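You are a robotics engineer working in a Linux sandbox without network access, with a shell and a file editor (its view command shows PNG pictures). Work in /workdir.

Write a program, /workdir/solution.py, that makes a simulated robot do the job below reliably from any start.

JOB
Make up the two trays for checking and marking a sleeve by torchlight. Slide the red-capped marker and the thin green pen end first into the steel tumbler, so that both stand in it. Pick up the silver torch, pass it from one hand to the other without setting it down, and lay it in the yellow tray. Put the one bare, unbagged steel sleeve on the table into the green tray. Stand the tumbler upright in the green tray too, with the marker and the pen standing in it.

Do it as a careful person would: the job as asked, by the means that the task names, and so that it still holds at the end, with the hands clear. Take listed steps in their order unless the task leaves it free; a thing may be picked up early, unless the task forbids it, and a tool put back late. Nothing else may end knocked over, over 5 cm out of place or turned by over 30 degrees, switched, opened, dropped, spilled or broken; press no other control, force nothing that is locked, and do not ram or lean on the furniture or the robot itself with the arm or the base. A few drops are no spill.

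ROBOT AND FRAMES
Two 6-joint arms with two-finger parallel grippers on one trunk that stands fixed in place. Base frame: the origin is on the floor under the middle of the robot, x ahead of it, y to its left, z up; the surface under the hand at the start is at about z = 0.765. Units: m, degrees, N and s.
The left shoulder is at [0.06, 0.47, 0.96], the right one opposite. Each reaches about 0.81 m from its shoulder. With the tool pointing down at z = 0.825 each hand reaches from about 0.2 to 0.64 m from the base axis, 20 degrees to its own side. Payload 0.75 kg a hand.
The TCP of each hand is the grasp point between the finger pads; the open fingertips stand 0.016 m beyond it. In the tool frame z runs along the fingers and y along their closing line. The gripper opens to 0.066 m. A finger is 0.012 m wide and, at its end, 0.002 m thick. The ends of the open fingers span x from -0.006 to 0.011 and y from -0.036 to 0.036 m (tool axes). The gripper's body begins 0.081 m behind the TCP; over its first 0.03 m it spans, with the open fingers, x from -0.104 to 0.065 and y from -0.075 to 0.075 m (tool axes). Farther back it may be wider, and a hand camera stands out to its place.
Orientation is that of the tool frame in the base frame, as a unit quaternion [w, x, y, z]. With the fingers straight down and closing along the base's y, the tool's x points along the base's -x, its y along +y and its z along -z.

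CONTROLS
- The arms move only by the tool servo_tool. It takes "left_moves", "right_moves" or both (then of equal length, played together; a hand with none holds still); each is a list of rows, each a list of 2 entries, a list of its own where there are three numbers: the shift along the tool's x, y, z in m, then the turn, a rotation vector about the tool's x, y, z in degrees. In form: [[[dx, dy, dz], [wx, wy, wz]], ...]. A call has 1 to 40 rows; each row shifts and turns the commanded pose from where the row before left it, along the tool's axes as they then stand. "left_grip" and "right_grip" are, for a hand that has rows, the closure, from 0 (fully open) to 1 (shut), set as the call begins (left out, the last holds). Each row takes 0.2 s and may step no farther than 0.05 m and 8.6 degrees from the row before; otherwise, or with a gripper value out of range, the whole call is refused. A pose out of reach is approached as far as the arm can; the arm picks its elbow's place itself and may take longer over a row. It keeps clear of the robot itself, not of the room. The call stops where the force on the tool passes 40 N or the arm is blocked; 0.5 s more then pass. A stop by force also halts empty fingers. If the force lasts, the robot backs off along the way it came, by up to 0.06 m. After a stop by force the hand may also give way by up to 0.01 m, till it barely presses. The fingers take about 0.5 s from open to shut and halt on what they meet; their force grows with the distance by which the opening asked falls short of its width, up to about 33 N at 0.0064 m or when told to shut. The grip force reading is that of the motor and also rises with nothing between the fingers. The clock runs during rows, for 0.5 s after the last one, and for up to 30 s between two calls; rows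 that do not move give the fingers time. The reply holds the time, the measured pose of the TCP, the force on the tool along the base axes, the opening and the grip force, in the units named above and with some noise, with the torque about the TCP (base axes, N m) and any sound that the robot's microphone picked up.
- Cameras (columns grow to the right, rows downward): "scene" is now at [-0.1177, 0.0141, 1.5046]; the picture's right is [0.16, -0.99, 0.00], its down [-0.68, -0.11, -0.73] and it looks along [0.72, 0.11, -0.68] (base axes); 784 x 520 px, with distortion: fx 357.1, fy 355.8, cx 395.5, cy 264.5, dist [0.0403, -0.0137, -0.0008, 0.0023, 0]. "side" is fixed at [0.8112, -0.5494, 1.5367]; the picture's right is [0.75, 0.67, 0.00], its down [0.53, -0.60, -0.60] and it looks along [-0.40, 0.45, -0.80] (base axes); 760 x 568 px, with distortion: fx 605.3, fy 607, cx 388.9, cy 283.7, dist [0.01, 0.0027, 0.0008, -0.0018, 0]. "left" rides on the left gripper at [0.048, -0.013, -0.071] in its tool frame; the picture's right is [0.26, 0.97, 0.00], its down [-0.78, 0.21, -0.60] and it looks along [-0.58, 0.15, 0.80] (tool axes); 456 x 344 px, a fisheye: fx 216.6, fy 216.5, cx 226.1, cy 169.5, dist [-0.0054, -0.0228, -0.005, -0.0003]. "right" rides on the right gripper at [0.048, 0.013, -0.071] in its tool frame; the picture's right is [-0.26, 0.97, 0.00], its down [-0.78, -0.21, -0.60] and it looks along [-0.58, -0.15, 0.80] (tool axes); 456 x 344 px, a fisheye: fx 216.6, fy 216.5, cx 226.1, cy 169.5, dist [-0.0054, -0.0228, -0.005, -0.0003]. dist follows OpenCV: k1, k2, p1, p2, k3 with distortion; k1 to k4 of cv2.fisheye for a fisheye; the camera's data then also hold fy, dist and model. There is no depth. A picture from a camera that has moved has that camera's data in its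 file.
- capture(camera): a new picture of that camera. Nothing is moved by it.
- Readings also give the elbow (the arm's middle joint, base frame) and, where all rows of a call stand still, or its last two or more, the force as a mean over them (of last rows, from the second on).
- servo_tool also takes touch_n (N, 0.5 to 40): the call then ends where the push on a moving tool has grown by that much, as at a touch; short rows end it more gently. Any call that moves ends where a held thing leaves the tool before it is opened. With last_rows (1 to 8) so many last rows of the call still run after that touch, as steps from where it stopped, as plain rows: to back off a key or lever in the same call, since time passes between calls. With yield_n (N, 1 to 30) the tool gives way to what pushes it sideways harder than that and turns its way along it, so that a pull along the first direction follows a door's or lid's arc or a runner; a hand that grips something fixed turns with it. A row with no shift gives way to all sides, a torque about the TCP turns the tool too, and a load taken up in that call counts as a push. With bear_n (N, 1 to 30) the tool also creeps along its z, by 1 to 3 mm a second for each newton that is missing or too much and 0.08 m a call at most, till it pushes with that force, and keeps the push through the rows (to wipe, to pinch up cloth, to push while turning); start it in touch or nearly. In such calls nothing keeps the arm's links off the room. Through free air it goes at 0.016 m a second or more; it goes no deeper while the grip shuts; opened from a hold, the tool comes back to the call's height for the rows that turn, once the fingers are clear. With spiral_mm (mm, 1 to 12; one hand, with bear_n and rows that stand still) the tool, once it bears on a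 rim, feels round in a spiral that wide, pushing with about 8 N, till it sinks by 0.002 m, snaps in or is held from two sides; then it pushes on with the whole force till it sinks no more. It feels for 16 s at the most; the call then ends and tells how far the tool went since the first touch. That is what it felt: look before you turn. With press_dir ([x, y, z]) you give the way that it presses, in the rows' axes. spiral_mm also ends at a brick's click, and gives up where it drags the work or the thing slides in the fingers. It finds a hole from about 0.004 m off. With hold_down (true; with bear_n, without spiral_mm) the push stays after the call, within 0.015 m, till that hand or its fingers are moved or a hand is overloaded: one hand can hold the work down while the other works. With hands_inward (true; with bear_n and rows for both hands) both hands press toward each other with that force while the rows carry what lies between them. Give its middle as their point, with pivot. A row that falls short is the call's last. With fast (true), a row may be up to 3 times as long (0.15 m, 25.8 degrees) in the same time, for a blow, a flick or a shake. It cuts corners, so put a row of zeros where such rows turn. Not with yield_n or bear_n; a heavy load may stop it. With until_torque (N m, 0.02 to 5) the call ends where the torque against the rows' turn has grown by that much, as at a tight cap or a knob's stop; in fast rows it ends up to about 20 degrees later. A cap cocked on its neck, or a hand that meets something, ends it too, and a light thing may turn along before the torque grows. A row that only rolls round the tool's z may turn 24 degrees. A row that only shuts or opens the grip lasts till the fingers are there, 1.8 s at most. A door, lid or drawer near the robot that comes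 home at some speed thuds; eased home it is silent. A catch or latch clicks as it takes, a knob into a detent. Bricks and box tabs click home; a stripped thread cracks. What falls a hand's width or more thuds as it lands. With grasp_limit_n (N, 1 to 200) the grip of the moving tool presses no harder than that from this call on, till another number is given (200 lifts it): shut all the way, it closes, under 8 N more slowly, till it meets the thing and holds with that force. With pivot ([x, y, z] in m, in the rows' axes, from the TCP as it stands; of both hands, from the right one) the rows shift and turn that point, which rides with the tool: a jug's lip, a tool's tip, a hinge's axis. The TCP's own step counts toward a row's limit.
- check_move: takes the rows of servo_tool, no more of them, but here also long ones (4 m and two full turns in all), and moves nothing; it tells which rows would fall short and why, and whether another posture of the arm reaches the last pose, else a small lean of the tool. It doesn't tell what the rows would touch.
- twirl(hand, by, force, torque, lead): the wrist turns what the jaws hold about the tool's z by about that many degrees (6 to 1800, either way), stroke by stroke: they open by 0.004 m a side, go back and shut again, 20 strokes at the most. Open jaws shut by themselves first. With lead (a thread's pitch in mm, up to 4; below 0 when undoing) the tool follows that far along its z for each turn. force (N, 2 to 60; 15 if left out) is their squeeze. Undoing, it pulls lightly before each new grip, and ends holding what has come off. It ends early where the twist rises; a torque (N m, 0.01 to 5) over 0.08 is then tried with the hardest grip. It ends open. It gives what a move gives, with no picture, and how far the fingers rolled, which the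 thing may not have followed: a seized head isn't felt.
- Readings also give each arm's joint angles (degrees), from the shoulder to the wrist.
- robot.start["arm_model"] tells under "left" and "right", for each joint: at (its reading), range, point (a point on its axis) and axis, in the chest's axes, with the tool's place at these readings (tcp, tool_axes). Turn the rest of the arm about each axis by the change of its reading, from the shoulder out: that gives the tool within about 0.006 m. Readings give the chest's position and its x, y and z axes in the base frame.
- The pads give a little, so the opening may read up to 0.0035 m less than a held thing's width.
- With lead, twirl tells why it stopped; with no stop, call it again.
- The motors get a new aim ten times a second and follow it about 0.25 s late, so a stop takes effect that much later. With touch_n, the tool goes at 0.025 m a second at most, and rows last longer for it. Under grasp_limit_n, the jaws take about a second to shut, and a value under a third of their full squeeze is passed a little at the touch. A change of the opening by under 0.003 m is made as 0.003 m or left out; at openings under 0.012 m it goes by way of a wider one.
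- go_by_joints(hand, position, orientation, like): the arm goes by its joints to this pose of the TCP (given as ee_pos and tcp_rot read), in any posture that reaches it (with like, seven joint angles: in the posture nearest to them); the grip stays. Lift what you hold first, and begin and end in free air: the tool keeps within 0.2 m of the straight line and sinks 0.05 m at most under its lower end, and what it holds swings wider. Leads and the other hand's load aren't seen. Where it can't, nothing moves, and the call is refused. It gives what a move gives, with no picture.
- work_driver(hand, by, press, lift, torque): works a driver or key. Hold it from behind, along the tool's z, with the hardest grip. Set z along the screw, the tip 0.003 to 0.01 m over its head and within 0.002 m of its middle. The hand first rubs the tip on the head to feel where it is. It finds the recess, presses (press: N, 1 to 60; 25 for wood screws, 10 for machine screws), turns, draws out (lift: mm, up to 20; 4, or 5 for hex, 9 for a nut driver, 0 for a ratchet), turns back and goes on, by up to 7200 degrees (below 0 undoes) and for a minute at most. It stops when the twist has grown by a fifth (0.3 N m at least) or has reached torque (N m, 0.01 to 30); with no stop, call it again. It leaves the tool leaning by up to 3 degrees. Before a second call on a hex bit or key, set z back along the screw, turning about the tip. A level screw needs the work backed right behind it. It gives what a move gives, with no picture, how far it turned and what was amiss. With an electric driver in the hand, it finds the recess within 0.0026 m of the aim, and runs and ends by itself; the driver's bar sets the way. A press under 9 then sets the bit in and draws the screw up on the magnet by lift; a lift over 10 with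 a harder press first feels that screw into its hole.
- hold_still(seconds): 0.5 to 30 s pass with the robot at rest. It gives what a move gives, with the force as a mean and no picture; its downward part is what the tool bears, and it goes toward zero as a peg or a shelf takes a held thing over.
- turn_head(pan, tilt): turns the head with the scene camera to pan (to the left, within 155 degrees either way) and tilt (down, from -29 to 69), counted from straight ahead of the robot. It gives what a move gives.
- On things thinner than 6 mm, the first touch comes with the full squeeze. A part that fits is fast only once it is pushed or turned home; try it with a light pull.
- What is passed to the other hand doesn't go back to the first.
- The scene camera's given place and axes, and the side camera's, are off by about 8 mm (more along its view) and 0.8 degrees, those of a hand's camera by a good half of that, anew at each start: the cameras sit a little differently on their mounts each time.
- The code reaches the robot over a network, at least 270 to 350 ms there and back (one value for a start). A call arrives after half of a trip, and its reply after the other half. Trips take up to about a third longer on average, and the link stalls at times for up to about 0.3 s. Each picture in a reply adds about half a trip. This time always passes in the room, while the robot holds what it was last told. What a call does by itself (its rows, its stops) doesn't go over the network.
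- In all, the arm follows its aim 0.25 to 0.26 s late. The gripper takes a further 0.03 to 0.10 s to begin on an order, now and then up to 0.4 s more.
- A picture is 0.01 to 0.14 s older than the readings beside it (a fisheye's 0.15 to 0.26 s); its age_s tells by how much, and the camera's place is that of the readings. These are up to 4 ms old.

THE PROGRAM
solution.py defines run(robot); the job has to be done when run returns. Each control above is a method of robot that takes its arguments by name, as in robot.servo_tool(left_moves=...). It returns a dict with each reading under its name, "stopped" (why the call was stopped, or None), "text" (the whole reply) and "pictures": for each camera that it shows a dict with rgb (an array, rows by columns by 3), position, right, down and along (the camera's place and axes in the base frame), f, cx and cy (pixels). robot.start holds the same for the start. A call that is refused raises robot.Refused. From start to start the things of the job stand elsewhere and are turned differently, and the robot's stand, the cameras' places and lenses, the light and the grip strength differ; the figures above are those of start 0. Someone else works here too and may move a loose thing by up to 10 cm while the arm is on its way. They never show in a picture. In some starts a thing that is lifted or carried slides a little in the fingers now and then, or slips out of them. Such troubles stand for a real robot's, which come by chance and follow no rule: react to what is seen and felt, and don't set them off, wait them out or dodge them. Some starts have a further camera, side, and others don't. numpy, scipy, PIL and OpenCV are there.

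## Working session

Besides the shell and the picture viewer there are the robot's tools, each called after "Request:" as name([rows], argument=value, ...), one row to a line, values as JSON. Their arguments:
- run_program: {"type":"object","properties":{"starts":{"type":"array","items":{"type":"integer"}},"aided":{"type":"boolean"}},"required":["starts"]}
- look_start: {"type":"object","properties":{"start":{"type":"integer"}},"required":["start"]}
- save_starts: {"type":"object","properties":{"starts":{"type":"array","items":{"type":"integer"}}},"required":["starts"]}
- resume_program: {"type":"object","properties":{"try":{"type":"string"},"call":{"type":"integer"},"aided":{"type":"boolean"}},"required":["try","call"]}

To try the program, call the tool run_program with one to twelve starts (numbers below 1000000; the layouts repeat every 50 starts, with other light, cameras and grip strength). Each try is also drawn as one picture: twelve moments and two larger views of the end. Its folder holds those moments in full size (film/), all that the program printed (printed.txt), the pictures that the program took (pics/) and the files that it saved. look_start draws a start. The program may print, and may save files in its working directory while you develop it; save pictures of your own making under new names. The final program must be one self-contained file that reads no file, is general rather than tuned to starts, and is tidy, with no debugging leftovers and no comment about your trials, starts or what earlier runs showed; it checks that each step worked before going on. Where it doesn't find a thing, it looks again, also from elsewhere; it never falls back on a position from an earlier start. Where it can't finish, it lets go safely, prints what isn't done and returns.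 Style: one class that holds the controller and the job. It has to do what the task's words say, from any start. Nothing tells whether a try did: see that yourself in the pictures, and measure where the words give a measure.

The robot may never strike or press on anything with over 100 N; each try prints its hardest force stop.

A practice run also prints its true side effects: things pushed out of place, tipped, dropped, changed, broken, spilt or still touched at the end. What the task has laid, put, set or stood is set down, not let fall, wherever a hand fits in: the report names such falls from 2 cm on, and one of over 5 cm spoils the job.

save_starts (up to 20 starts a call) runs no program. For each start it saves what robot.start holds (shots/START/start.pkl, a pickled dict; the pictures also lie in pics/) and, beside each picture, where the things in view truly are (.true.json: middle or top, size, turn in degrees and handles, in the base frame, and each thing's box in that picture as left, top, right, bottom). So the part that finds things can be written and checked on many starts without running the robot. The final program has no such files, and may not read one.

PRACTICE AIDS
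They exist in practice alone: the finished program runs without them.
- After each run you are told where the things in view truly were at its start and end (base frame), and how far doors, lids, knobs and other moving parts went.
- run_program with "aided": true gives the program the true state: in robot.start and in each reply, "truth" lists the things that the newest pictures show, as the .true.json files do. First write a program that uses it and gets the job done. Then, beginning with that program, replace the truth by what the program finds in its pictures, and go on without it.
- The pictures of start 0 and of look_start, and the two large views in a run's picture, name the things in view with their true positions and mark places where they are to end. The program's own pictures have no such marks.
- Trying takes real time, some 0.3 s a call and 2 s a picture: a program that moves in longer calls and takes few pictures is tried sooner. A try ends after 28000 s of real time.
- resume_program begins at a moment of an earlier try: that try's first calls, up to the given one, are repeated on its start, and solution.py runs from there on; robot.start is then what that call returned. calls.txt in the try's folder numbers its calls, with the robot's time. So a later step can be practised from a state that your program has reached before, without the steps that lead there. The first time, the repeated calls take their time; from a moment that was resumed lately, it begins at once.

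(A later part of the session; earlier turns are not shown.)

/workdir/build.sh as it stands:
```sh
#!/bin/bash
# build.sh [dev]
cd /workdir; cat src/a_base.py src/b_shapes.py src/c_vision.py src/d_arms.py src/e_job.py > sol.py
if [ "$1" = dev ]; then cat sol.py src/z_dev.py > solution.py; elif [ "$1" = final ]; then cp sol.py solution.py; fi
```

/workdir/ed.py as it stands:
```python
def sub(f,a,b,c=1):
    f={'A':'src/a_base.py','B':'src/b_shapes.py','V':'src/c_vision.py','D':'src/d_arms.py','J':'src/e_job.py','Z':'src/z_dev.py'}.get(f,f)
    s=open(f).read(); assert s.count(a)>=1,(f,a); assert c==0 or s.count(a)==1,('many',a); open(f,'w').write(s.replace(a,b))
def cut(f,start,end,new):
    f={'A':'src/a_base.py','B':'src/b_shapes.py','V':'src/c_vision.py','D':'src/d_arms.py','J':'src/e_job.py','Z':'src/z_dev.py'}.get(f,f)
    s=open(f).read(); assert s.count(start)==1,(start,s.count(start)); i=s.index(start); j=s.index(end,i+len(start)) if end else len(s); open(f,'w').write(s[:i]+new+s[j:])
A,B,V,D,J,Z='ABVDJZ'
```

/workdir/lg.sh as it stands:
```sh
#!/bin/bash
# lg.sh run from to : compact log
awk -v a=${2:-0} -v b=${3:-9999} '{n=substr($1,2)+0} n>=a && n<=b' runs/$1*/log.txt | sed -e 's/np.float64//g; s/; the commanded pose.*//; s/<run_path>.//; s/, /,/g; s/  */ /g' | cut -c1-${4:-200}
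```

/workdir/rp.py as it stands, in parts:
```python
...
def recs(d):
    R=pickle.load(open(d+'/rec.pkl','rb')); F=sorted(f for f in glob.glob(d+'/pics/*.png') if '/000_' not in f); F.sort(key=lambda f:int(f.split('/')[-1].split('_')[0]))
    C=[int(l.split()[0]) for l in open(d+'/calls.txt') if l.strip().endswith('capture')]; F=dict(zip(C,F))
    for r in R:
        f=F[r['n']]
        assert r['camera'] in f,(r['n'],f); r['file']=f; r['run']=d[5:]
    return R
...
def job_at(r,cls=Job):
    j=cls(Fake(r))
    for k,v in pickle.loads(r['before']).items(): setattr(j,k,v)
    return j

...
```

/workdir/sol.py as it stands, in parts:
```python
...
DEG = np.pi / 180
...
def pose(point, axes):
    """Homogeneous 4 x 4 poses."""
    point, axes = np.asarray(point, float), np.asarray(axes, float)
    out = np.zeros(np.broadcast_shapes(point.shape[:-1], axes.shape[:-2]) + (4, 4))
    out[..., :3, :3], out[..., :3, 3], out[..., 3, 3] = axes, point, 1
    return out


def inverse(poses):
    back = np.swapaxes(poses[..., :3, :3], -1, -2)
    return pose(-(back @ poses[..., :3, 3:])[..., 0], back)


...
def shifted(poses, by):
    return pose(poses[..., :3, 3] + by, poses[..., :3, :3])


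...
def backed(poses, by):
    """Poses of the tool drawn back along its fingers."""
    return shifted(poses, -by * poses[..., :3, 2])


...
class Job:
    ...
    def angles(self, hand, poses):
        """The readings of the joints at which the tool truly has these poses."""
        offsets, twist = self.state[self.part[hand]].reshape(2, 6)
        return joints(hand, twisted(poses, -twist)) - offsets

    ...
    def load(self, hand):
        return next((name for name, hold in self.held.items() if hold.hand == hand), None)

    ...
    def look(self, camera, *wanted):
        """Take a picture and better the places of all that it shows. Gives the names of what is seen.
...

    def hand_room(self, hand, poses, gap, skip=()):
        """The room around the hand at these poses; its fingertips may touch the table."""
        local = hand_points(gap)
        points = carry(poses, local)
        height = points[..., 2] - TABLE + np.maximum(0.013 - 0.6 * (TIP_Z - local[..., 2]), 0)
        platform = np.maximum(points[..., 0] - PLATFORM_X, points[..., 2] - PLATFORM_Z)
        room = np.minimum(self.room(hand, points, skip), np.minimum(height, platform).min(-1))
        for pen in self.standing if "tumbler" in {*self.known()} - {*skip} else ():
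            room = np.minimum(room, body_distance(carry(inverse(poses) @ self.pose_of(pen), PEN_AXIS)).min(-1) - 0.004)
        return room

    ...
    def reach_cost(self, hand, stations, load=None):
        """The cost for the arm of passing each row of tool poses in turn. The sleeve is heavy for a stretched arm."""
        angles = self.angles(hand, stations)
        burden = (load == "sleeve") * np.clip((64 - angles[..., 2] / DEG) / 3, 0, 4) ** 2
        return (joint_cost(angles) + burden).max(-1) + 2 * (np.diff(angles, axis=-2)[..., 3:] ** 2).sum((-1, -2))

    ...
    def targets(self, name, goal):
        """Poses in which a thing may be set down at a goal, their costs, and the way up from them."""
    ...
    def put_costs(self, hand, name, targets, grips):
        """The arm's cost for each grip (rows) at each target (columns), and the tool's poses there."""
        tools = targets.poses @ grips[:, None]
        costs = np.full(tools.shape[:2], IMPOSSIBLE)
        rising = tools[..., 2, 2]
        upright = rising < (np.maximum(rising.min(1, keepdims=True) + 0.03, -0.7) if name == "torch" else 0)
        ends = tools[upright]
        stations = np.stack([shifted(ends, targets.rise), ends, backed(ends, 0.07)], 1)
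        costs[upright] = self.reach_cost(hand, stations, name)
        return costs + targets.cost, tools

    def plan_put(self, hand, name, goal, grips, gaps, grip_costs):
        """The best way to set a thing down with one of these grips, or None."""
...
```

```bash
cd /workdir; ./build.sh dev
```

```text
(no output)
```

Request:
run_program(starts=[181,182,183,184,185,186,187,188,189,200,201,202], aided=true)

```text
start 181: the program ran to its end; ended at 372 s after 152 calls; force stops 0; side effects: none; picture: runs/033_start181/film.png
truly, at the start (base frame, m): marker pen middle [0.473, -0.487, 0.774], turned -92.0 degrees; tumbler top [0.632, -0.31, 0.769], turned -18.0 degrees; pen middle [0.362, -0.526, 0.77], turned 108.0 degrees; torch middle [0.348, -0.084, 0.787], turned 107.0 degrees; yellow sample tray top [0.57, -0.5, 0.767], turned 90.0 degrees; bare steel sleeve middle [0.346, -0.304, 0.782], turned 69.0 degrees; green bore-ok tray top [0.526, -0.058, 0.767], turned 88.0 degrees; steel tumbler middle [0.632, -0.31, 0.814], turned -18.0 degrees; green bore-ok tray middle [0.526, -0.058, 0.782], turned 88.0 degrees; yellow sample tray middle [0.57, -0.5, 0.782], turned 90.0 degrees
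truly, at the end (base frame, m): marker pen middle [0.543, -0.001, 0.841], turned 91.0 degrees; tumbler top [0.532, -0.017, 0.773], turned 94.0 degrees; pen middle [0.543, -0.017, 0.835], turned 173.0 degrees; torch middle [0.573, -0.491, 0.787], turned -85.0 degrees; yellow sample tray top [0.569, -0.496, 0.767], turned 90.0 degrees; bare steel sleeve middle [0.525, -0.098, 0.786], turned -88.0 degrees; green bore-ok tray top [0.526, -0.058, 0.767], turned 88.0 degrees; steel tumbler middle [0.532, -0.017, 0.818], turned 94.0 degrees; yellow sample tray middle [0.569, -0.496, 0.782], turned 90.0 degrees
Done: both trays are made up.

start 182: the program ran to its end; ended at 492 s after 191 calls; force stops 0; side effects: none; picture: runs/033_start182/film.png
truly, at the start (base frame, m): marker pen middle [0.425, -0.257, 0.774], turned -92.0 degrees; tumbler top [0.653, -0.102, 0.769], turned -4.0 degrees; pen middle [0.324, -0.289, 0.77], turned 76.0 degrees; torch middle [0.376, 0.041, 0.787], turned -171.0 degrees; yellow sample tray top [0.54, -0.283, 0.767], turned 107.0 degrees; bare steel sleeve middle [0.353, -0.112, 0.782], turned -126.0 degrees; green bore-ok tray top [0.56, 0.12, 0.767], turned 90.0 degrees; steel tumbler middle [0.653, -0.102, 0.814], turned -4.0 degrees; yellow sample tray middle [0.54, -0.283, 0.782], turned 107.0 degrees; bagged steel sleeve middle [0.713, -0.289, 0.783], turned -172.0 degrees; bagged steel sleeve middle [0.713, -0.365, 0.783], turned 112.0 degrees; bagged steel sleeve middle [0.74, -0.215, 0.783], turned -70.0 degrees; green bore-ok tray middle [0.56, 0.12, 0.782], turned 90.0 degrees; bagged steel sleeve middle [0.703, -0.445, 0.783], turned 34.0 degrees; bagged steel sleeve middle [0.778, -0.326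, 0.783], turned -93.0 degrees
truly, at the end (base frame, m): marker pen middle [0.574, 0.155, 0.838], turned 23.0 degrees; tumbler top [0.563, 0.158, 0.773], turned -73.0 degrees; pen middle [0.563, 0.175, 0.836], turned 130.0 degrees; torch middle [0.548, -0.293, 0.787], turned 109.0 degrees; yellow sample tray top [0.538, -0.291, 0.767], turned 107.0 degrees; bare steel sleeve middle [0.563, 0.075, 0.786], turned -72.0 degrees; green bore-ok tray top [0.56, 0.12, 0.767], turned 90.0 degrees; steel tumbler middle [0.563, 0.158, 0.818], turned -73.0 degrees; lid middle [0.5, -0.82, 1.013], turned 90.0 degrees; yellow sample tray middle [0.538, -0.291, 0.782], turned 107.0 degrees
Setback: the right hand closed to 0.012 m on the tumbler.
Done: both trays are made up.

start 183: the program ran to its end; ended at 431 s after 177 calls; force stops 0; side effects: none; picture: runs/033_start183/film.png
truly, at the start (base frame, m): marker pen middle [0.435, -0.093, 0.774], turned 47.0 degrees; tumbler top [0.646, 0.248, 0.769], turned 13.0 degrees; pen middle [0.355, 0.047, 0.77], turned 157.0 degrees; torch middle [0.41, 0.344, 0.787], turned 135.0 degrees; yellow sample tray top [0.57, 0.0, 0.767], turned 90.0 degrees; bare steel sleeve middle [0.355, 0.173, 0.782], turned -107.0 degrees; green bore-ok tray top [0.56, 0.42, 0.767], turned 90.0 degrees; steel tumbler middle [0.646, 0.248, 0.814], turned 13.0 degrees; yellow sample tray middle [0.57, 0.0, 0.782], turned 90.0 degrees; green bore-ok tray middle [0.56, 0.42, 0.782], turned 90.0 degrees; bagged steel sleeve middle [0.713, 0.011, 0.783], turned -172.0 degrees; bagged steel sleeve middle [0.713, -0.065, 0.783], turned 112.0 degrees; bagged steel sleeve middle [0.703, -0.145, 0.783], turned 34.0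 degrees; bagged steel sleeve middle [0.74, 0.085, 0.783], turned -70.0 degrees; bagged steel sleeve middle [0.715, 0.46, 0.785], turned 130.0 degrees; bagged steel sleeve middle [0.69, -0.225, 0.783], turned 53.0 degrees
truly, at the end (base frame, m): marker pen middle [0.56, 0.397, 0.841], turned 72.0 degrees; tumbler top [0.562, 0.38, 0.773], turned 42.0 degrees; pen middle [0.562, 0.366, 0.836], turned -121.0 degrees; torch middle [0.582, -0.005, 0.787], turned 93.0 degrees; yellow sample tray top [0.568, -0.005, 0.767], turned 90.0 degrees; bare steel sleeve middle [0.56, 0.463, 0.786], turned -47.0 degrees; green bore-ok tray top [0.56, 0.42, 0.767], turned 90.0 degrees; steel tumbler middle [0.562, 0.38, 0.818], turned 42.0 degrees; lid middle [0.5, -0.52, 1.013], turned 90.0 degrees; green water bottle middle [0.5, -0.52, 0.891], turned 90.0 degrees; green bore-ok tray middle [0.56, 0.42, 0.782], turned 90.0 degrees
Done: both trays are made up.

start 184: the program ran to its end; ended at 463 s after 190 calls; force stops 0; side effects: none; picture: runs/033_start184/film.png
truly, at the start (base frame, m): marker pen middle [0.429, -0.266, 0.774], turned 86.0 degrees; tumbler top [0.522, 0.061, 0.769], turned 25.0 degrees; pen middle [0.351, -0.181, 0.77], turned 114.0 degrees; torch middle [0.388, 0.231, 0.787], turned -56.0 degrees; yellow sample tray top [0.57, -0.2, 0.767], turned 90.0 degrees; bare steel sleeve middle [0.518, -0.039, 0.782], turned -93.0 degrees; green bore-ok tray top [0.533, 0.236, 0.767], turned 95.0 degrees; steel tumbler middle [0.522, 0.061, 0.814], turned 25.0 degrees; yellow sample tray middle [0.57, -0.2, 0.782], turned 90.0 degrees; green bore-ok tray middle [0.533, 0.236, 0.782], turned 95.0 degrees; bagged steel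 sleeve middle [0.713, -0.189, 0.783], turned -172.0 degrees; bagged steel sleeve middle [0.713, -0.265, 0.783], turned 112.0 degrees; bagged steel sleeve middle [0.703, -0.345, 0.783], turned 34.0 degrees; bagged steel sleeve middle [0.74, -0.115, 0.783], turned -70.0 degrees
truly, at the end (base frame, m): marker pen middle [0.551, 0.201, 0.84], turned 63.0 degrees; tumbler top [0.54, 0.189, 0.773], turned 36.0 degrees; pen middle [0.539, 0.178, 0.836], turned 122.0 degrees; torch middle [0.578, -0.208, 0.791], turned 91.0 degrees; yellow sample tray top [0.57, -0.207, 0.767], turned 90.0 degrees; bare steel sleeve middle [0.532, 0.28, 0.786], turned -4.0 degrees; green bore-ok tray top [0.533, 0.236, 0.767], turned 95.0 degrees; steel tumbler middle [0.54, 0.189, 0.818], turned 36.0 degrees; green water bottle middle [0.5, -0.72, 0.891], turned 90.0 degrees; green bore-ok tray middle [0.533, 0.236, 0.782], turned 95.0 degrees
Setback: the left hand was stopped in row 9 (left hand): the held thing left the tool; the commanded pose is now the measured one.
Done: both trays are made up.

start 185: the program ran to its end; ended at 441 s after 177 calls; force stops 0; side effects: none; picture: runs/033_start185/film.png
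truly, at the start (base frame, m): marker pen middle [0.414, -0.266, 0.774], turned -82.0 degrees; tumbler top [0.525, -0.068, 0.769], turned 10.0 degrees; pen middle [0.348, -0.236, 0.77], turned 71.0 degrees; torch middle [0.414, 0.119, 0.787], turned 111.0 degrees; yellow sample tray top [0.519, -0.27, 0.767], turned 81.0 degrees; bare steel sleeve middle [0.333, -0.034, 0.782], turned -60.0 degrees; green bore-ok tray top [0.56, 0.17, 0.767], turned 90.0 degrees; steel tumbler middle [0.525, -0.068, 0.814], turned 10.0 degrees; green bore-ok tray middle [0.56, 0.17, 0.782], turned 90.0 degrees; yellow sample tray middle [0.519, -0.27, 0.782], turned 81.0 degrees; bagged steel sleeve middle [0.715, 0.21, 0.785], turned 130.0 degrees
truly, at the end (base frame, m): marker pen middle [0.55, 0.113, 0.84], turned 42.0 degrees; tumbler top [0.561, 0.126, 0.773], turned -28.0 degrees; pen middle [0.572, 0.13, 0.837], turned -8.0 degrees; torch middle [0.513, -0.278, 0.785], turned -100.0 degrees; yellow sample tray top [0.512, -0.276, 0.767], turned 82.0 degrees; bare steel sleeve middle [0.562, 0.212, 0.786], turned -19.0 degrees; green bore-ok tray top [0.56, 0.17, 0.767], turned 90.0 degrees; steel tumbler middle [0.561, 0.126, 0.818], turned -28.0 degrees; lid middle [0.5, -0.77, 1.013], turned 90.0 degrees; yellow sample tray middle [0.512, -0.276, 0.782], turned 82.0 degrees; green water bottle middle [0.5, -0.77, 0.891], turned 90.0 degrees
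Setback: the right hand closed to 0.000 m on the pen.
Setback: the left hand closed to 0.010 m on the tumbler.
Done: both trays are made up.

start 186: the program ran to its end; ended at 557 s after 228 calls; force stops 0; side effects: none; picture: runs/033_start186/film.png
truly, at the start (base frame, m): marker pen middle [0.42, -0.16, 0.774], turned 90.0 degrees; tumbler top [0.49, -0.003, 0.769], turned -86.0 degrees; pen middle [0.345, -0.24, 0.77], turned 110.0 degrees; torch middle [0.36, 0.177, 0.787], turned 93.0 degrees; yellow sample tray top [0.512, -0.223, 0.767], turned 86.0 degrees; bare steel sleeve middle [0.391, -0.005, 0.782], turned 152.0 degrees; green bore-ok tray top [0.553, 0.204, 0.767], turned -93.0 degrees; steel tumbler middle [0.49, -0.003, 0.814], turned -86.0 degrees; yellow sample tray middle [0.512, -0.223, 0.782], turned 86.0 degrees; green bore-ok tray middle [0.553, 0.204, 0.782], turned -93.0 degrees
truly, at the end (base frame, m): marker pen middle [0.548, 0.226, 0.839], turned -163.0 degrees; tumbler top [0.56, 0.24, 0.773], turned -57.0 degrees; pen middle [0.539, 0.239, 0.842], turned -36.0 degrees; torch middle [0.514, -0.23, 0.787], turned 90.0 degrees; yellow sample tray top [0.513, -0.226, 0.767], turned 87.0 degrees; bare steel sleeve middle [0.551, 0.162, 0.786], turned -179.0 degrees; green bore-ok tray top [0.553, 0.204, 0.767], turned -93.0 degrees; steel tumbler middle [0.56, 0.24, 0.818], turned -57.0 degrees; lid middle [0.5, -0.72, 1.013], turned 90.0 degrees; green water bottle middle [0.5, -0.72, 0.891], turned 90.0 degrees; yellow sample tray middle [0.513, -0.226, 0.782], turned 87.0 degrees
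Setback: the right hand finds no way to set the marker down.
Setback: the right hand finds no way to set the marker down.
Setback: the right hand finds no way to set the marker down.
Setback: the right hand finds no way to set the marker down.
Setback: the right hand finds no way to set the marker down.
Setback: the right hand finds no way to set the marker down.
Done: both trays are made up.

start 187: the program ran to its end; ended at 406 s after 158 calls; force stops 0; side effects: none; picture: runs/033_start187/film.png
truly, at the start (base frame, m): marker pen middle [0.414, -0.243, 0.774], turned 102.0 degrees; tumbler top [0.57, -0.006, 0.769], turned -48.0 degrees; pen middle [0.337, -0.041, 0.77], turned -94.0 degrees; torch middle [0.371, 0.253, 0.787], turned -90.0 degrees; yellow sample tray top [0.526, -0.185, 0.767], turned 95.0 degrees; bare steel sleeve middle [0.41, 0.02, 0.782], turned -85.0 degrees; green bore-ok tray top [0.554, 0.173, 0.767], turned -96.0 degrees; steel tumbler middle [0.57, -0.006, 0.814], turned -48.0 degrees; green bore-ok tray middle [0.554, 0.173, 0.782], turned -96.0 degrees; yellow sample tray middle [0.526, -0.185, 0.782], turned 95.0 degrees; bagged steel sleeve middle [0.715, 0.26, 0.785], turned 130.0 degrees; milky bag middle [0.716, 0.278, 0.767]; milky bag middle [0.719, 0.268, 0.766]; bagged steel sleeve middle [0.713, -0.189, 0.783], turned -172.0 degrees; light blue rag middle [0.674, 0.512, 0.774], its own corners [[0.725, 0.489, 0.768], [0.745, 0.603, 0.768], [0.592, 0.592, 0.768], [0.582, 0.433, 0.769]], 79% lying open; bagged steel sleeve middle [0.74, -0.115, 0.783], turned -70.0 degrees
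truly, at the end (base frame, m): marker pen middle [0.56, 0.121, 0.838], turned -70.0 degrees; tumbler top [0.55, 0.127, 0.773], turned -61.0 degrees; pen middle [0.546, 0.109, 0.838], turned -155.0 degrees; torch middle [0.527, -0.194, 0.785], turned 95.0 degrees; yellow sample tray top [0.526, -0.188, 0.767], turned 95.0 degrees; bare steel sleeve middle [0.558, 0.215, 0.786], turned -69.0 degrees; green bore-ok tray top [0.554, 0.173, 0.767], turned -96.0 degrees; steel tumbler middle [0.55, 0.127, 0.818], turned -61.0 degrees; lid middle [0.5, -0.72, 1.013], turned 90.0 degrees; green water bottle middle [0.5, -0.72, 0.891], turned 90.0 degrees
Setback: the tumbler is not seen in the fingers.
Done: both trays are made up.

start 188: the program ran to its end; ended at 388 s after 157 calls; force stops 0; side effects: none; picture: runs/033_start188/film.png
truly, at the start (base frame, m): marker pen middle [0.437, -0.076, 0.774], turned 79.0 degrees; tumbler top [0.644, 0.107, 0.769], turned -61.0 degrees; pen middle [0.377, -0.101, 0.77], turned 99.0 degrees; torch middle [0.368, 0.31, 0.787], turned -121.0 degrees; yellow sample tray top [0.559, -0.107, 0.767], turned 102.0 degrees; bare steel sleeve middle [0.368, 0.093, 0.782], turned -156.0 degrees; green bore-ok tray top [0.56, 0.32, 0.767], turned 90.0 degrees; steel tumbler middle [0.644, 0.107, 0.814], turned -61.0 degrees; yellow sample tray middle [0.559, -0.107, 0.782], turned 102.0 degrees; green bore-ok tray middle [0.56, 0.32, 0.782], turned 90.0 degrees; bagged steel sleeve middle [0.714, -0.089, 0.783], turned -172.0 degrees; bagged steel sleeve middle [0.713, -0.165, 0.783], turned 112.0 degrees; bagged steel sleeve middle [0.74, -0.015, 0.783], turned -70.0 degrees
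truly, at the end (base frame, m): marker pen middle [0.564, 0.266, 0.838], turned -54.0 degrees; tumbler top [0.563, 0.278, 0.773], turned -147.0 degrees; pen middle [0.581, 0.291, 0.841], turned 34.0 degrees; torch middle [0.583, -0.113, 0.787], turned 104.0 degrees; yellow sample tray top [0.559, -0.111, 0.767], turned 101.0 degrees; bare steel sleeve middle [0.56, 0.362, 0.786], turned -90.0 degrees; green bore-ok tray top [0.56, 0.32, 0.767], turned 90.0 degrees; steel tumbler middle [0.563, 0.278, 0.818], turned -147.0 degrees; lid middle [0.5, -0.62, 1.013], turned 90.0 degrees; green water bottle middle [0.5, -0.62, 0.891], turned 90.0 degrees; green bore-ok tray middle [0.56, 0.32, 0.782], turned 90.0 degrees
Setback: the left hand closed to 0.010 m on the tumbler.
Done: both trays are made up.

start 189: the program ran to its end; ended at 412 s after 166 calls; force stops 0; side effects: none; picture: runs/033_start189/film.png
truly, at the start (base frame, m): marker pen middle [0.45, -0.047, 0.774], turned -96.0 degrees; tumbler top [0.626, 0.213, 0.769], turned -57.0 degrees; pen middle [0.313, 0.162, 0.77], turned -85.0 degrees; torch middle [0.463, 0.43, 0.787], turned -90.0 degrees; yellow sample tray top [0.57, 0.0, 0.767], turned 90.0 degrees; bare steel sleeve middle [0.438, 0.213, 0.782], turned 36.0 degrees; green bore-ok tray top [0.56, 0.42, 0.767], turned 90.0 degrees; steel tumbler middle [0.626, 0.213, 0.814], turned -57.0 degrees; yellow sample tray middle [0.57, 0.0, 0.782], turned 90.0 degrees; green bore-ok tray middle [0.56, 0.42, 0.782], turned 90.0 degrees; bagged steel sleeve middle [0.713, 0.011, 0.783], turned -172.0 degrees; bagged steel sleeve middle [0.713, -0.065, 0.783], turned 112.0 degrees; bagged steel sleeve middle [0.715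, 0.46, 0.785], turned 130.0 degrees; bagged steel sleeve middle [0.703, -0.145, 0.783], turned 34.0 degrees; bagged steel sleeve middle [0.74, 0.085, 0.783], turned -70.0 degrees; milky bag middle [0.716, 0.478, 0.767]
truly, at the end (base frame, m): marker pen middle [0.543, 0.368, 0.841], turned 39.0 degrees; tumbler top [0.56, 0.377, 0.773], turned -66.0 degrees; pen middle [0.55, 0.389, 0.836], turned 162.0 degrees; torch middle [0.575, -0.023, 0.786], turned 83.0 degrees; yellow sample tray top [0.566, -0.021, 0.767], turned 91.0 degrees; bare steel sleeve middle [0.561, 0.462, 0.786], turned 83.0 degrees; green bore-ok tray top [0.56, 0.42, 0.767], turned 90.0 degrees; steel tumbler middle [0.56, 0.377, 0.818], turned -66.0 degrees; lid middle [0.5, -0.52, 1.013], turned 90.0 degrees; green water bottle middle [0.5, -0.52, 0.891], turned 90.0 degrees; green bore-ok tray middle [0.56, 0.42, 0.782], turned 90.0 degrees
Setback: the torch met something on its way down.
Done: both trays are made up.

start 200: the program ran to its end; ended at 414 s after 175 calls; force stops 0; side effects: none; picture: runs/033_start200/film.png
truly, at the start (base frame, m): marker pen middle [0.386, -0.253, 0.774], turned 135.0 degrees; tumbler top [0.651, -0.092, 0.769], turned -68.0 degrees; pen middle [0.391, -0.148, 0.77], turned 0.0 degrees; torch middle [0.396, 0.131, 0.787], turned 70.0 degrees; yellow sample tray top [0.565, -0.316, 0.767], turned -79.0 degrees; bare steel sleeve middle [0.411, -0.067, 0.782], turned -111.0 degrees; green bore-ok tray top [0.56, 0.12, 0.767], turned 90.0 degrees; steel tumbler middle [0.651, -0.092, 0.814], turned -68.0 degrees; yellow sample tray middle [0.565, -0.316, 0.782], turned -79.0 degrees; green bore-ok tray middle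 [0.56, 0.12, 0.782], turned 90.0 degrees
truly, at the end (base frame, m): marker pen middle [0.574, 0.151, 0.841], turned -55.0 degrees; tumbler top [0.558, 0.162, 0.773], turned -4.0 degrees; pen middle [0.559, 0.172, 0.836], turned -123.0 degrees; torch middle [0.573, -0.325, 0.787], turned 105.0 degrees; yellow sample tray top [0.57, -0.322, 0.767], turned -79.0 degrees; bare steel sleeve middle [0.566, 0.074, 0.786], turned -70.0 degrees; green bore-ok tray top [0.56, 0.12, 0.767], turned 90.0 degrees; steel tumbler middle [0.558, 0.162, 0.818], turned -4.0 degrees; lid middle [0.5, -0.82, 1.013], turned 90.0 degrees; yellow sample tray middle [0.57, -0.322, 0.782], turned -79.0 degrees
Done: both trays are made up.

start 201: the program ran to its end; ended at 486 s after 204 calls; force stops 0; side effects: none; picture: runs/033_start201/film.png
truly, at the start (base frame, m): marker pen middle [0.42, -0.16, 0.774], turned 90.0 degrees; tumbler top [0.525, 0.048, 0.769], turned 100.0 degrees; pen middle [0.37, -0.201, 0.77], turned -96.0 degrees; torch middle [0.399, 0.194, 0.787], turned -145.0 degrees; yellow sample tray top [0.508, -0.17, 0.767], turned -89.0 degrees; bare steel sleeve middle [0.349, -0.014, 0.782], turned 165.0 degrees; green bore-ok tray top [0.56, 0.22, 0.767], turned 90.0 degrees; steel tumbler middle [0.525, 0.048, 0.814], turned 100.0 degrees; yellow sample tray middle [0.508, -0.17, 0.782], turned -89.0 degrees; green bore-ok tray middle [0.56, 0.22, 0.782], turned 90.0 degrees; bagged steel sleeve middle [0.713, -0.189, 0.783], turned -172.0 degrees; bagged steel sleeve middle [0.713, -0.265, 0.783], turned 112.0 degrees; bagged steel sleeve middle [0.74, -0.115, 0.783], turned -70.0 degrees; bagged steel sleeve middle [0.703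, -0.345, 0.783], turned 34.0 degrees; bagged steel sleeve middle [0.715, 0.26, 0.785], turned 130.0 degrees; milky bag middle [0.716, 0.278, 0.767]
truly, at the end (base frame, m): marker pen middle [0.582, 0.271, 0.84], turned 62.0 degrees; tumbler top [0.567, 0.261, 0.773], turned 139.0 degrees; pen middle [0.555, 0.257, 0.836], turned 52.0 degrees; torch middle [0.523, -0.178, 0.785], turned 91.0 degrees; yellow sample tray top [0.513, -0.176, 0.767], turned -90.0 degrees; bare steel sleeve middle [0.56, 0.176, 0.786], turned 47.0 degrees; green bore-ok tray top [0.56, 0.22, 0.767], turned 90.0 degrees; steel tumbler middle [0.567, 0.261, 0.818], turned 139.0 degrees; green water bottle middle [0.5, -0.72, 0.891], turned 90.0 degrees
Setback: the right hand closed to 0.000 m on the pen.
Setback: the left hand was stopped in row 13 (left hand): the held thing left the tool; the commanded pose is now the measured one.
Setback: the left hand was stopped in row 9 (left hand): the held thing left the tool; the commanded pose is now the measured one.
Done: both trays are made up.

start 202: the program ran to its end; ended at 518 s after 218 calls; force stops 0; side effects: none; picture: runs/033_start202/film.png
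truly, at the start (base frame, m): marker pen middle [0.495, -0.18, 0.774], turned 114.0 degrees; tumbler top [0.615, 0.119, 0.769], turned 83.0 degrees; pen middle [0.367, -0.057, 0.77], turned 105.0 degrees; torch middle [0.449, 0.232, 0.787], turned 155.0 degrees; yellow sample tray top [0.62, -0.15, 0.767], turned 90.0 degrees; bare steel sleeve middle [0.46, 0.036, 0.782], turned 99.0 degrees; green bore-ok tray top [0.61, 0.27, 0.767], turned 90.0 degrees; steel tumbler middle [0.615, 0.119, 0.814], turned 83.0 degrees; green bore-ok tray middle [0.61, 0.27, 0.782], turned 90.0 degrees
truly, at the end (base frame, m): marker pen middle [0.628, 0.304, 0.839], turned -45.0 degrees; tumbler top [0.612, 0.309, 0.773], turned 116.0 degrees; pen middle [0.607, 0.293, 0.838], turned -161.0 degrees; torch middle [0.644, -0.158, 0.787], turned 91.0 degrees; yellow sample tray top [0.618, -0.156, 0.767], turned 90.0 degrees; bare steel sleeve middle [0.615, 0.229, 0.786], turned 141.0 degrees; green bore-ok tray top [0.61, 0.27, 0.767], turned 90.0 degrees; steel tumbler middle [0.612, 0.309, 0.818], turned 116.0 degrees; lid middle [0.55, -0.67, 1.013], turned 90.0 degrees; green water bottle middle [0.55, -0.67, 0.891], turned 90.0 degrees
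Setback: the left hand closed to 0.011 m on the tumbler.
Setback: the left hand closed to 0.010 m on the tumbler.
Done: both trays are made up.
```

```bash
cd /workdir; grep -n "RECOVER\|=====" runs/033_start186/log.txt | cut -c1-120 | head -20; ./lg.sh 033_start186 0 50 190 | grep -v " yellow tray\| green tray \|\] torch\|\] sleeve\|\] pen" | sed -n 8,75p; ls runs/033_start184/pics | tail -4; grep "torch" runs/033_start184/log.txt | tail -8 | cut -c1-150
```

```text
9:[4] ===== marker 54 17 10.8
53:[18] RECOVER the right hand finds no way to set the marker down
63:[21] RECOVER the right hand finds no way to set the marker down
122:[46] RECOVER the right hand finds no way to set the marker down
132:[49] RECOVER the right hand finds no way to set the marker down
188:[74] RECOVER the right hand finds no way to set the marker down
198:[77] RECOVER the right hand finds no way to set the marker down
259:[109] ===== pen 758 46 282.8
320:[137] ===== torch 889 52 347.5
413:[173] ===== sleeve 1081 63 436.7
477:[200] ===== tumbler 1207 70 498.7
[5] plan_pick left marker tumbler None
[5] plan_pick right marker tumbler (4.19,'gap',0.036,'z',[0.0,-0.17,-0.98],'x',[0.02,-0.98,0.17])
[5] plan_pick right marker tumbler (4.19,'gap',0.036,'z',[0.0,-0.17,-0.98],'x',[0.02,-0.98,0.17])
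[6] travel right [0.43,-0.131,0.93] err [0.1,1.7,-9.6] [0.0,1.3,-0.1] q [45.0,38.0,60.0,-6.0,90.0,-46.0] F [-14.6,-15.3,-1.3] w 0.066 0.1
[7] LOOK right ('marker',) d [2.5,-0.2,1.3] e [1.1,0.0,2.6]
[7] marker ok [(0.83,1.0,1.4)] est-true [2.8,-3.2,0.0] tilt 0
[7] tumbler ok [(0.75,0.89,1.8)] est-true [1.9,-1.4,-0.5] tilt 0
[7] plan_pick right marker tumbler (3.18,'gap',0.036,'z',[0.0,-0.17,-0.98],'x',[0.01,-0.98,0.17])
[8] travel right [0.422,-0.144,0.846] err [-1.1,-0.5,0.8] [0.2,0.3,0.2] q [45.0,39.0,74.0,-8.0,76.0,-41.0] F [1.9,2.0,5.3] w 0.066 0.1
[9] LOOK right ('marker',) d [2.2,-1.2,1.2] e [1.1,0.1,2.4]
[9] marker ok [(0.76,1.0,1.4)] est-true [2.3,-3.1,0.0] tilt 0
[9] tumbler ok [(0.66,0.83,0.5)] est-true [1.5,-1.0,-0.5] tilt 0
[9] plan_pick right marker tumbler (3.13,'gap',0.036,'z',[0.0,-0.17,-0.98],'x',[0.01,-0.98,0.17])
[10] grip right 0.036 -> 0.036 0.1 F [4.0,4.0,4.5]
[11] travel right [0.422,-0.103,0.851] err [0.0,-0.8,0.9] [-0.1,0.5,-0.3] q [48.0,45.0,61.0,-7.0,83.0,-38.0] F [-14.9,-16.5,-0.2] w 0.036 0.0
[12] slide right [0.422,-0.109,0.817] err [1.7,1.0,0.1] [0.0,-0.2,-0.1] q [48.0,47.0,64.0,-8.0,77.0,-38.0] F [2.4,3.2,4.7] w 0.036 0.1
[13] slide right [0.422,-0.116,0.779] err [0.1,-0.6,4.4] [0.2,-0.6,0.1] q [48.0,48.0,69.0,-8.0,71.0,-38.0] F [-6.4,-6.5,8.7] w 0.036 0.0
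[14] pressed right [0.422,-0.115,0.782] err [0.3,-1.1,1.3] [0.2,-0.6,0.3] q [48.0,48.0,69.0,-8.0,71.0,-38.0] F [9.4,12.9,9.0] w 0.0363 1.3
[15] grip right 0 -> 0.019 33.5 F [2.6,7.0,9.9]
[16] LOOK right () d [2.0,-0.9,0.8] e [1.1,0.1,2.3]
[16] marker ok [(0.82,0.47,1.9),(0.83,0.47,1.7)] est-true [2.6,-1.1,2.5] tilt 0 held [45.1,0.1,13.9] axis [-0.983,0.019,-0.181]
[17] slide right [0.418,-0.115,0.833] err [2.9,-1.7,-5.2] [-0.2,-0.3,-0.2] q [48.0,44.0,68.0,-8.0,76.0,-39.0] F [-0.8,-0.8,-9.0] w 0.019 33.6
[18] LOOK right () d [1.9,-0.9,1.2] e [1.0,0.1,2.4]
[18] marker ok [(0.76,0.5,1.5),(0.76,0.53,0.9)] est-true [2.3,0.8,1.1] tilt 0 held [42.4,0.1,14.3] axis [-0.99,0.013,-0.138]
[18] RECOVER the right hand finds no way to set the marker down
[19] slide right [0.421,-0.117,0.932] err [-0.3,-1.0,1.1] [-0.1,0.1,0.0] q [48.0,38.0,58.0,-8.0,92.0,-41.0] F [-0.2,-0.7,-8.8] w 0.019 32.8
[20] travel right [0.28,-0.47,1.06] err [-4.2,1.0,6.5] [0.3,-1.8,-0.1] q [1.0,-28.0,115.0,-0.0,92.0,3.0] F [9.0,1.3,5.8] w 0.0169 33.3
[21] LOOK scene ('tumbler',) d [-3.8,2.0,1.6] e [0.5,-0.3,-0.6]
[21] tumbler ok [(0.74,0.96,0.7)] est-true [1.3,0.0,-0.5] tilt 0
[21] RECOVER the right hand finds no way to set the marker down
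[22] LOOK scene () d [-4.4,2.2,1.7] e [0.5,-0.3,-0.6]
[22] tumbler ok [(0.73,0.96,0.6)] est-true [1.3,0.2,-0.5] tilt 0
[23] travel right [0.359,-0.087,0.837] err [-2.7,-0.4,-6.3] [0.1,1.2,-0.1] q [55.0,38.0,79.0,-7.0,69.0,-59.0] F [-8.2,-12.9,3.0] w 0.0169 32.7
[24] slide right [0.359,-0.087,0.825] err [-0.9,-0.1,-1.4] [-0.3,0.4,0.0] q [55.0,39.0,79.0,-8.0,68.0,-58.0] F [-0.3,-2.0,4.7] w 0.0169 32.6
[25] slide right [0.359,-0.087,0.782] err [-0.3,0.9,2.0] [0.1,-0.5,-0.1] q [56.0,42.0,80.0,-9.0,62.0,-57.0] F [2.5,1.4,6.8] w 0.0168 33.7
[26] pressed right [0.359,-0.087,0.782] err [-0.2,0.9,1.6] [0.1,-0.8,-0.2] q [56.0,42.0,80.0,-9.0,62.0,-56.0] F [-0.3,-1.7,3.7] w 0.0167 33.2
[27] grip right 0.036 -> 0.0357 0.0 F [0.9,2.8,-0.5]
[28] slide right [0.353,-0.078,0.853] err [-1.8,-0.7,-1.6] [-0.1,0.2,0.2] q [57.0,36.0,77.0,-9.0,71.0,-57.0] F [-0.6,-0.9,-7.8] w 0.0357 0.1
[29] travel right [0.28,-0.47,1.06] err [-3.4,1.3,3.5] [0.5,-1.4,-0.3] q [0.0,-28.0,115.0,-0.0,92.0,3.0] F [10.3,1.3,4.9] w 0.0357 0.2
[30] grip right 0.066 -> 0.0657 0.0 F [-2.7,-0.3,-3.7]
[31] LOOK scene ('marker','tumbler') d [-5.5,2.6,1.3] e [0.5,-0.3,-0.5]
[31] marker ok [(0.75,1.0,1.3)] est-true [1.8,-1.8,0.0] tilt 18
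[31] tumbler ok [(0.73,0.96,0.6)] est-true [0.5,1.2,-0.5] tilt 0
[31] plan_pick left marker tumbler None
[31] plan_pick right marker tumbler (3.53,'gap',0.044,'z',[0.08,-0.15,-0.98],'x',[0.47,-0.86,0.17])
[31] plan_pick right marker tumbler (3.53,'gap',0.044,'z',[0.08,-0.15,-0.98],'x',[0.47,-0.86,0.17])
[32] travel right [0.346,-0.102,0.93] err [-0.8,-0.5,-5.6] [0.1,0.8,-0.1] q [56.0,28.0,77.0,-9.0,81.0,-59.0] F [-10.1,-14.1,-1.2] w 0.0657 0.1
[33] LOOK right ('marker',) d [-0.1,0.1,1.8] e [1.1,0.2,2.7]
[33] marker ok [(0.79,1.0,1.4)] est-true [2.0,-1.8,0.0] tilt 18
[33] tumbler ok [(0.73,0.7,1.0)] est-true [1.5,0.7,-0.5] tilt 0
[33] plan_pick right marker tumbler (2.56,'gap',0.044,'z',[0.08,-0.15,-0.98],'x',[0.47,-0.87,0.17])
[34] travel right [0.354,-0.115,0.846] err [-1.0,-0.6,-1.8] [0.0,0.7,0.2] q [54.0,33.0,85.0,-10.0,68.0,-58.0] F [1.7,3.6,4.7] w 0.0657 0.0
[35] LOOK right ('marker',) d [0.5,0.2,1.0] e [1.0,0.2,2.5]
[35] marker ok [(0.65,1.0,1.9)] est-true [1.9,-1.1,0.0] tilt 18
[35] plan_pick right marker tumbler (2.54,'gap',0.044,'z',[0.08,-0.15,-0.98],'x',[0.47,-0.87,0.17])
[36] grip right 0.044 -> 0.0437 0.1 F [1.8,0.7,3.2]
[37] travel right [0.353,-0.073,0.851] err [0.4,3.4,3.8] [-0.0,0.2,0.2] q [57.0,39.0,72.0,-9.0,75.0,-56.0] F [-8.8,-15.9,1.0] w 0.0437 0.1
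[38] slide right [0.356,-0.079,0.817] err [-0.4,-0.6,1.7] [-0.2,0.0,0.2] q [57.0,41.0,76.0,-10.0,70.0,-55.0] F [0.8,3.4,5.2] w 0.0437 0.2
[39] slide right [0.359,-0.084,0.779] err [-0.1,1.1,4.0] [0.1,-0.2,0.0] q [56.0,44.0,78.0,-11.0,64.0,-55.0] F [0.4,7.1,15.2] w 0.0445 2.8
[40] pressed right [0.359,-0.084,0.782] err [0.0,0.5,1.0] [0.3,-0.4,0.0] q [56.0,44.0,78.0,-11.0,64.0,-55.0] F [5.0,11.7,12.0] w 0.0443 2.1
[41] grip right 0 -> 0.0175 32.9 F [2.4,8.3,11.3]
[42] LOOK right () d [0.7,0.4,1.3] e [0.9,0.3,2.5]
[42] marker ok [(0.82,0.48,2.1),(0.78,0.48,1.7)] est-true [1.7,-0.7,3.8] tilt 21 held [47.2,-1.2,12.5] axis [-0.986,0.026,-0.164]
[43] slide right [0.357,-0.084,0.833] err [1.1,-0.9,-3.3] [-0.0,0.2,0.2] q [56.0,39.0,77.0,-10.0,70.0,-56.0] F [-1.1,-1.2,-8.4] w 0.0172 32.7
[44] LOOK right () d [0.8,0.1,1.1] e [0.9,0.3,2.5]
[44] marker ok [(0.74,0.47,1.1),(0.73,0.47,0.7)] est-true [1.3,-0.7,2.3] tilt 21 held [46.6,-0.6,13.7] axis [-0.985,0.009,-0.175]
[44] tumbler ok [(0.44,0.38,0.7)] est-true [1.2,0.8,-0.5] tilt 0
[45] travel right [0.412,-0.11,0.918] err [0.3,-0.8,2.5] [0.1,-0.8,-0.2] q [26.0,27.0,108.0,90.0,60.0,-128.0] F [-9.2,-4.8,4.1] w 0.017 33.4
220_scene.json
220_scene.png
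222_left.json
222_left.png
[139]      torch ok [(0.48, 1.0, 0.5)]  est-true [0.8, -1.3, -3.3] tilt 36
[141]      torch ok [(0.51, 1.0, 0.6)]  est-true [0.9, -1.3, -3.3] tilt 36
[145]      torch ok [(0.47, 0.38, 3.6)]  est-true [0.9, -1.3, -3.3] tilt 36
[148]      torch ok [(0.47, 0.4, 2.1)]  est-true [0.7, -1.3, -3.3] tilt 36
[160]      torch ok [(0.5, 1.0, 0.7)]  est-true [0.7, -1.7, -3.3] tilt 36
[161]      torch ok [(0.5, 1.0, 0.6)]  est-true [0.8, -1.7, -3.3] tilt 36
[186]      torch ok [(0.5, 1.0, 0.6)]  est-true [0.7, -1.8, -3.3] tilt 36
[187]      torch ok [(0.5, 1.0, 0.4)]  est-true [1.0, -2.2, -3.3] tilt 36
```

```bash
cd /workdir; cat rp.py; cat > t.py <<'EOF'
from rp import *
import sol
d='runs/033_start186'
R={r['n']:r for r in pickle.load(open(d+'/rec.pkl','rb'))}
print(sorted(R))
EOF
python t.py; ./lg.sh 033_start186 45 49 190 | grep -v " yellow tray\| green tray \|\] torch\|\] sleeve\|\] pen"
```

```text
"""replay helpers"""
from ev0 import *
import sol,os,types
class Unp(pickle.Unpickler): pass
def runs(pat): return sorted(d for p in pat.split(',') for d in glob.glob(f'runs/{p}*') if os.path.exists(d+'/rec.pkl'))
def recs(d):
    R=pickle.load(open(d+'/rec.pkl','rb')); F=sorted(f for f in glob.glob(d+'/pics/*.png') if '/000_' not in f); F.sort(key=lambda f:int(f.split('/')[-1].split('_')[0]))
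    C=[int(l.split()[0]) for l in open(d+'/calls.txt') if l.strip().endswith('capture')]; F=dict(zip(C,F))
    for r in R:
        f=F[r['n']]
        assert r['camera'] in f,(r['n'],f); r['file']=f; r['run']=d[5:]
    return R
def picture(r): return dict(r['pic'],rgb=cv2.imread(r['file'])[...,::-1].copy())
def true_pose(n,t,like=None):
    c=np.array(t['centre'])
    if n in PENS:
        if c[2]<0.78: return resting(SHAPES[n],*c[:2],t['yaw']*DEG)
        return None
    if n=='torch': return resting(SHAPES[n],*c[:2],t['yaw']*DEG,TABLE+.002*(c[2]>9)) if c[2]<.79 else None
    h=SHAPES[n].walls[-1,0]/2
    return resting(SHAPES[n],*c[:2],t['yaw']*DEG,TABLE if c[2]-h<.7665 else c[2]-h) if c[2]-h<.772 and t['tilt']<5 else None
class Fake:
    Refused=Exception
    def __init__(s,r): s.r=r; s.start=pickle.loads(r['before']).get('reading') or pickle.load(open('shots/0/start.pkl','rb'))
    def capture(s,camera): return {'pictures':{camera:picture(s.r)}}
def job_at(r,cls=Job):
    j=cls(Fake(r))
    for k,v in pickle.loads(r['before']).items(): setattr(j,k,v)
    return j

def pic_of(d,n):
    F=sorted(f for f in glob.glob(d+'/pics/*.png') if '/000_' not in f); F.sort(key=lambda f:int(f.split('/')[-1].split('_')[0]))
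    C=[int(l.split()[0]) for l in open(d+'/calls.txt') if l.strip().endswith('capture')]
    return dict(zip(C,F))[n]
[4, 5, 7, 9, 16, 18, 21, 22, 31, 33, 35, 42, 44, 46, 49, 50, 59, 61, 63, 70, 72, 74, 77, 78, 87, 89, 91, 98, 100, 102, 112, 114, 116, 123, 125, 127, 137, 138, 140, 142, 146, 148, 150, 152, 160, 162, 173, 174, 176, 178, 185, 188, 190, 200, 201, 203, 205, 212, 214, 216, 222, 227, 228]
[45] travel right [0.412,-0.11,0.918] err [0.3,-0.8,2.5] [0.1,-0.8,-0.2] q [26.0,27.0,108.0,90.0,60.0,-128.0] F [-9.2,-4.8,4.1] w 0.017 33.4
[46] LOOK right ('tumbler','marker') d [3.4,-3.2,0.1] e [-0.4,-1.9,-0.8]
[46] marker ok [(0.66,0.47,0.7),(0.64,0.47,0.6)] est-true [1.2,0.1,2.2] tilt 79 held [46.7,-0.5,14.3] axis [-0.991,-0.001,-0.134]
[46] tumbler ok [(0.69,1.0,1.7)] est-true [1.3,-0.9,-0.5] tilt 0
[46] RECOVER the right hand finds no way to set the marker down
[47] slide right [0.413,-0.11,1.031] err [-0.1,0.6,-1.3] [0.3,0.2,0.1] q [26.0,15.0,102.0,80.0,61.0,-107.0] F [-0.7,1.2,-8.5] w 0.017 33.5
[48] travel right [0.28,-0.47,1.06] err [-1.3,-1.7,6.2] [-0.0,-0.8,0.0] q [-0.0,-27.0,115.0,-1.0,92.0,2.0] F [8.7,1.8,2.9] w 0.017 33.3
[49] LOOK scene ('tumbler',) d [-5.8,3.8,0.5] e [0.5,-0.4,-0.8]
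[49] tumbler ok [(0.74,0.97,0.7)] est-true [1.1,0.3,-0.5] tilt 0
[49] RECOVER the right hand finds no way to set the marker down
```

```bash
cd /workdir; cat > t.py <<'EOF'
from rp import *
R={r['n']:r for r in recs('runs/033_start186')}
for n in (18,21):
    j=job_at(R[n]); 
    if n==18: j.look('right')
    hold=j.held['marker']; print(hold.pose.round(3))
    for label,p in (('seat',hold.seat),('pose',hold.pose)):
        T=j.targets('marker','tumbler')
        c,tools=j.put_costs('right','marker',T,inverse(p)[None])
        o=np.argsort(c[0])[:6]
        print(label,c[0][o].round(1),tools[0][o][:,2,2].round(2))
        ends=tools[0][o]
        st=np.stack([shifted(ends,T.rise),ends,backed(ends,.07)],1)
        print((j.angles('right',st)[0]/DEG).round(0))
        print('hand_room',j.hand_room('right',np.stack([ends,backed(ends,.02),backed(ends,.05)],1),hold.gap,['marker']).round(3).min(1))
        pl=j.plan_put('right','marker','tumbler',inverse(p)[None],np.array([hold.gap]),np.zeros(1)); print(pl and pl.cost)
    print('rising',np.sort(tools[0][:,2,2])[[0,5,10,20,40]].round(2))
    break
EOF
python t.py
```

```text
[[-0.14  0.01 -0.99  0.04]
 [ 0.    1.    0.01  0.  ]
 [ 0.99 -0.   -0.14  0.01]
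 [ 0.    0.    0.    1.  ]]
seat [1.3 1.7 1.9 2.6 3.  3.6] [-0.02 -0.02 -0.02 -0.02 -0.02 -0.02]
[[  29.   41.   79.  103.   68. -120.]
 [  29.   54.   78.  108.   71. -133.]
 [  21.   51.   87.  103.   78. -136.]]
hand_room [0.01 0.01 0.01 0.01 0.01 0.01]
3.1952039245372896
pose [30.  30.  30.  30.  30.1 30.1] [0.29 0.02 0.02 0.29 0.29 0.02]
[[ 37.  86.  13. 106. 146. 102.]
 [ 37.  94.  13.  95. 148.  88.]
 [ 34.  95.  13.  94. 150.  88.]]
hand_room [-0.13  0.    0.   -0.13 -0.13  0.  ]
None
rising [0.02 0.02 0.02 0.02 0.07]
```

```bash
cd /workdir; (time python mock.py "range(0,12)") > m1.txt 2>&1; cat > p.py <<'EOF'
from ed import *
sub(J,'''if name == "torch" else 0)
''','''if name == "torch" else 0.15)
''')
sub(J,'''        costs[upright] = self.reach_cost(hand, stations, name)
''','''        costs[upright] = self.reach_cost(hand, stations, name) + 20 * np.maximum(rising[upright], 0)
''')
EOF
python p.py; ./build.sh dev; awk 'length>120' src/[a-e]*.py; python t.py | grep -A7 "^pose"; (time python mock.py "range(0,12)") > m2.txt 2>&1; diff m1.txt m2.txt | cut -c1-200 | head -40
```

```text
pose [1.7 2.2 2.6 2.9 3.2 3.5] [0.02 0.02 0.02 0.02 0.07 0.02]
[[  29.   42.   79.  105.   69. -121.]
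 [  29.   56.   77.  109.   73. -133.]
 [  21.   53.   86.  105.   79. -137.]]
hand_room [ 0.  0.  0. -0.  0.  0.]
4.799875465527485
rising [0.02 0.02 0.02 0.02 0.07]
14,16c14,16
< real	1m28.223s
< user	1m26.285s
< sys	0m1.479s
---
> real	1m3.210s
> user	1m2.043s
> sys	0m1.363s
```

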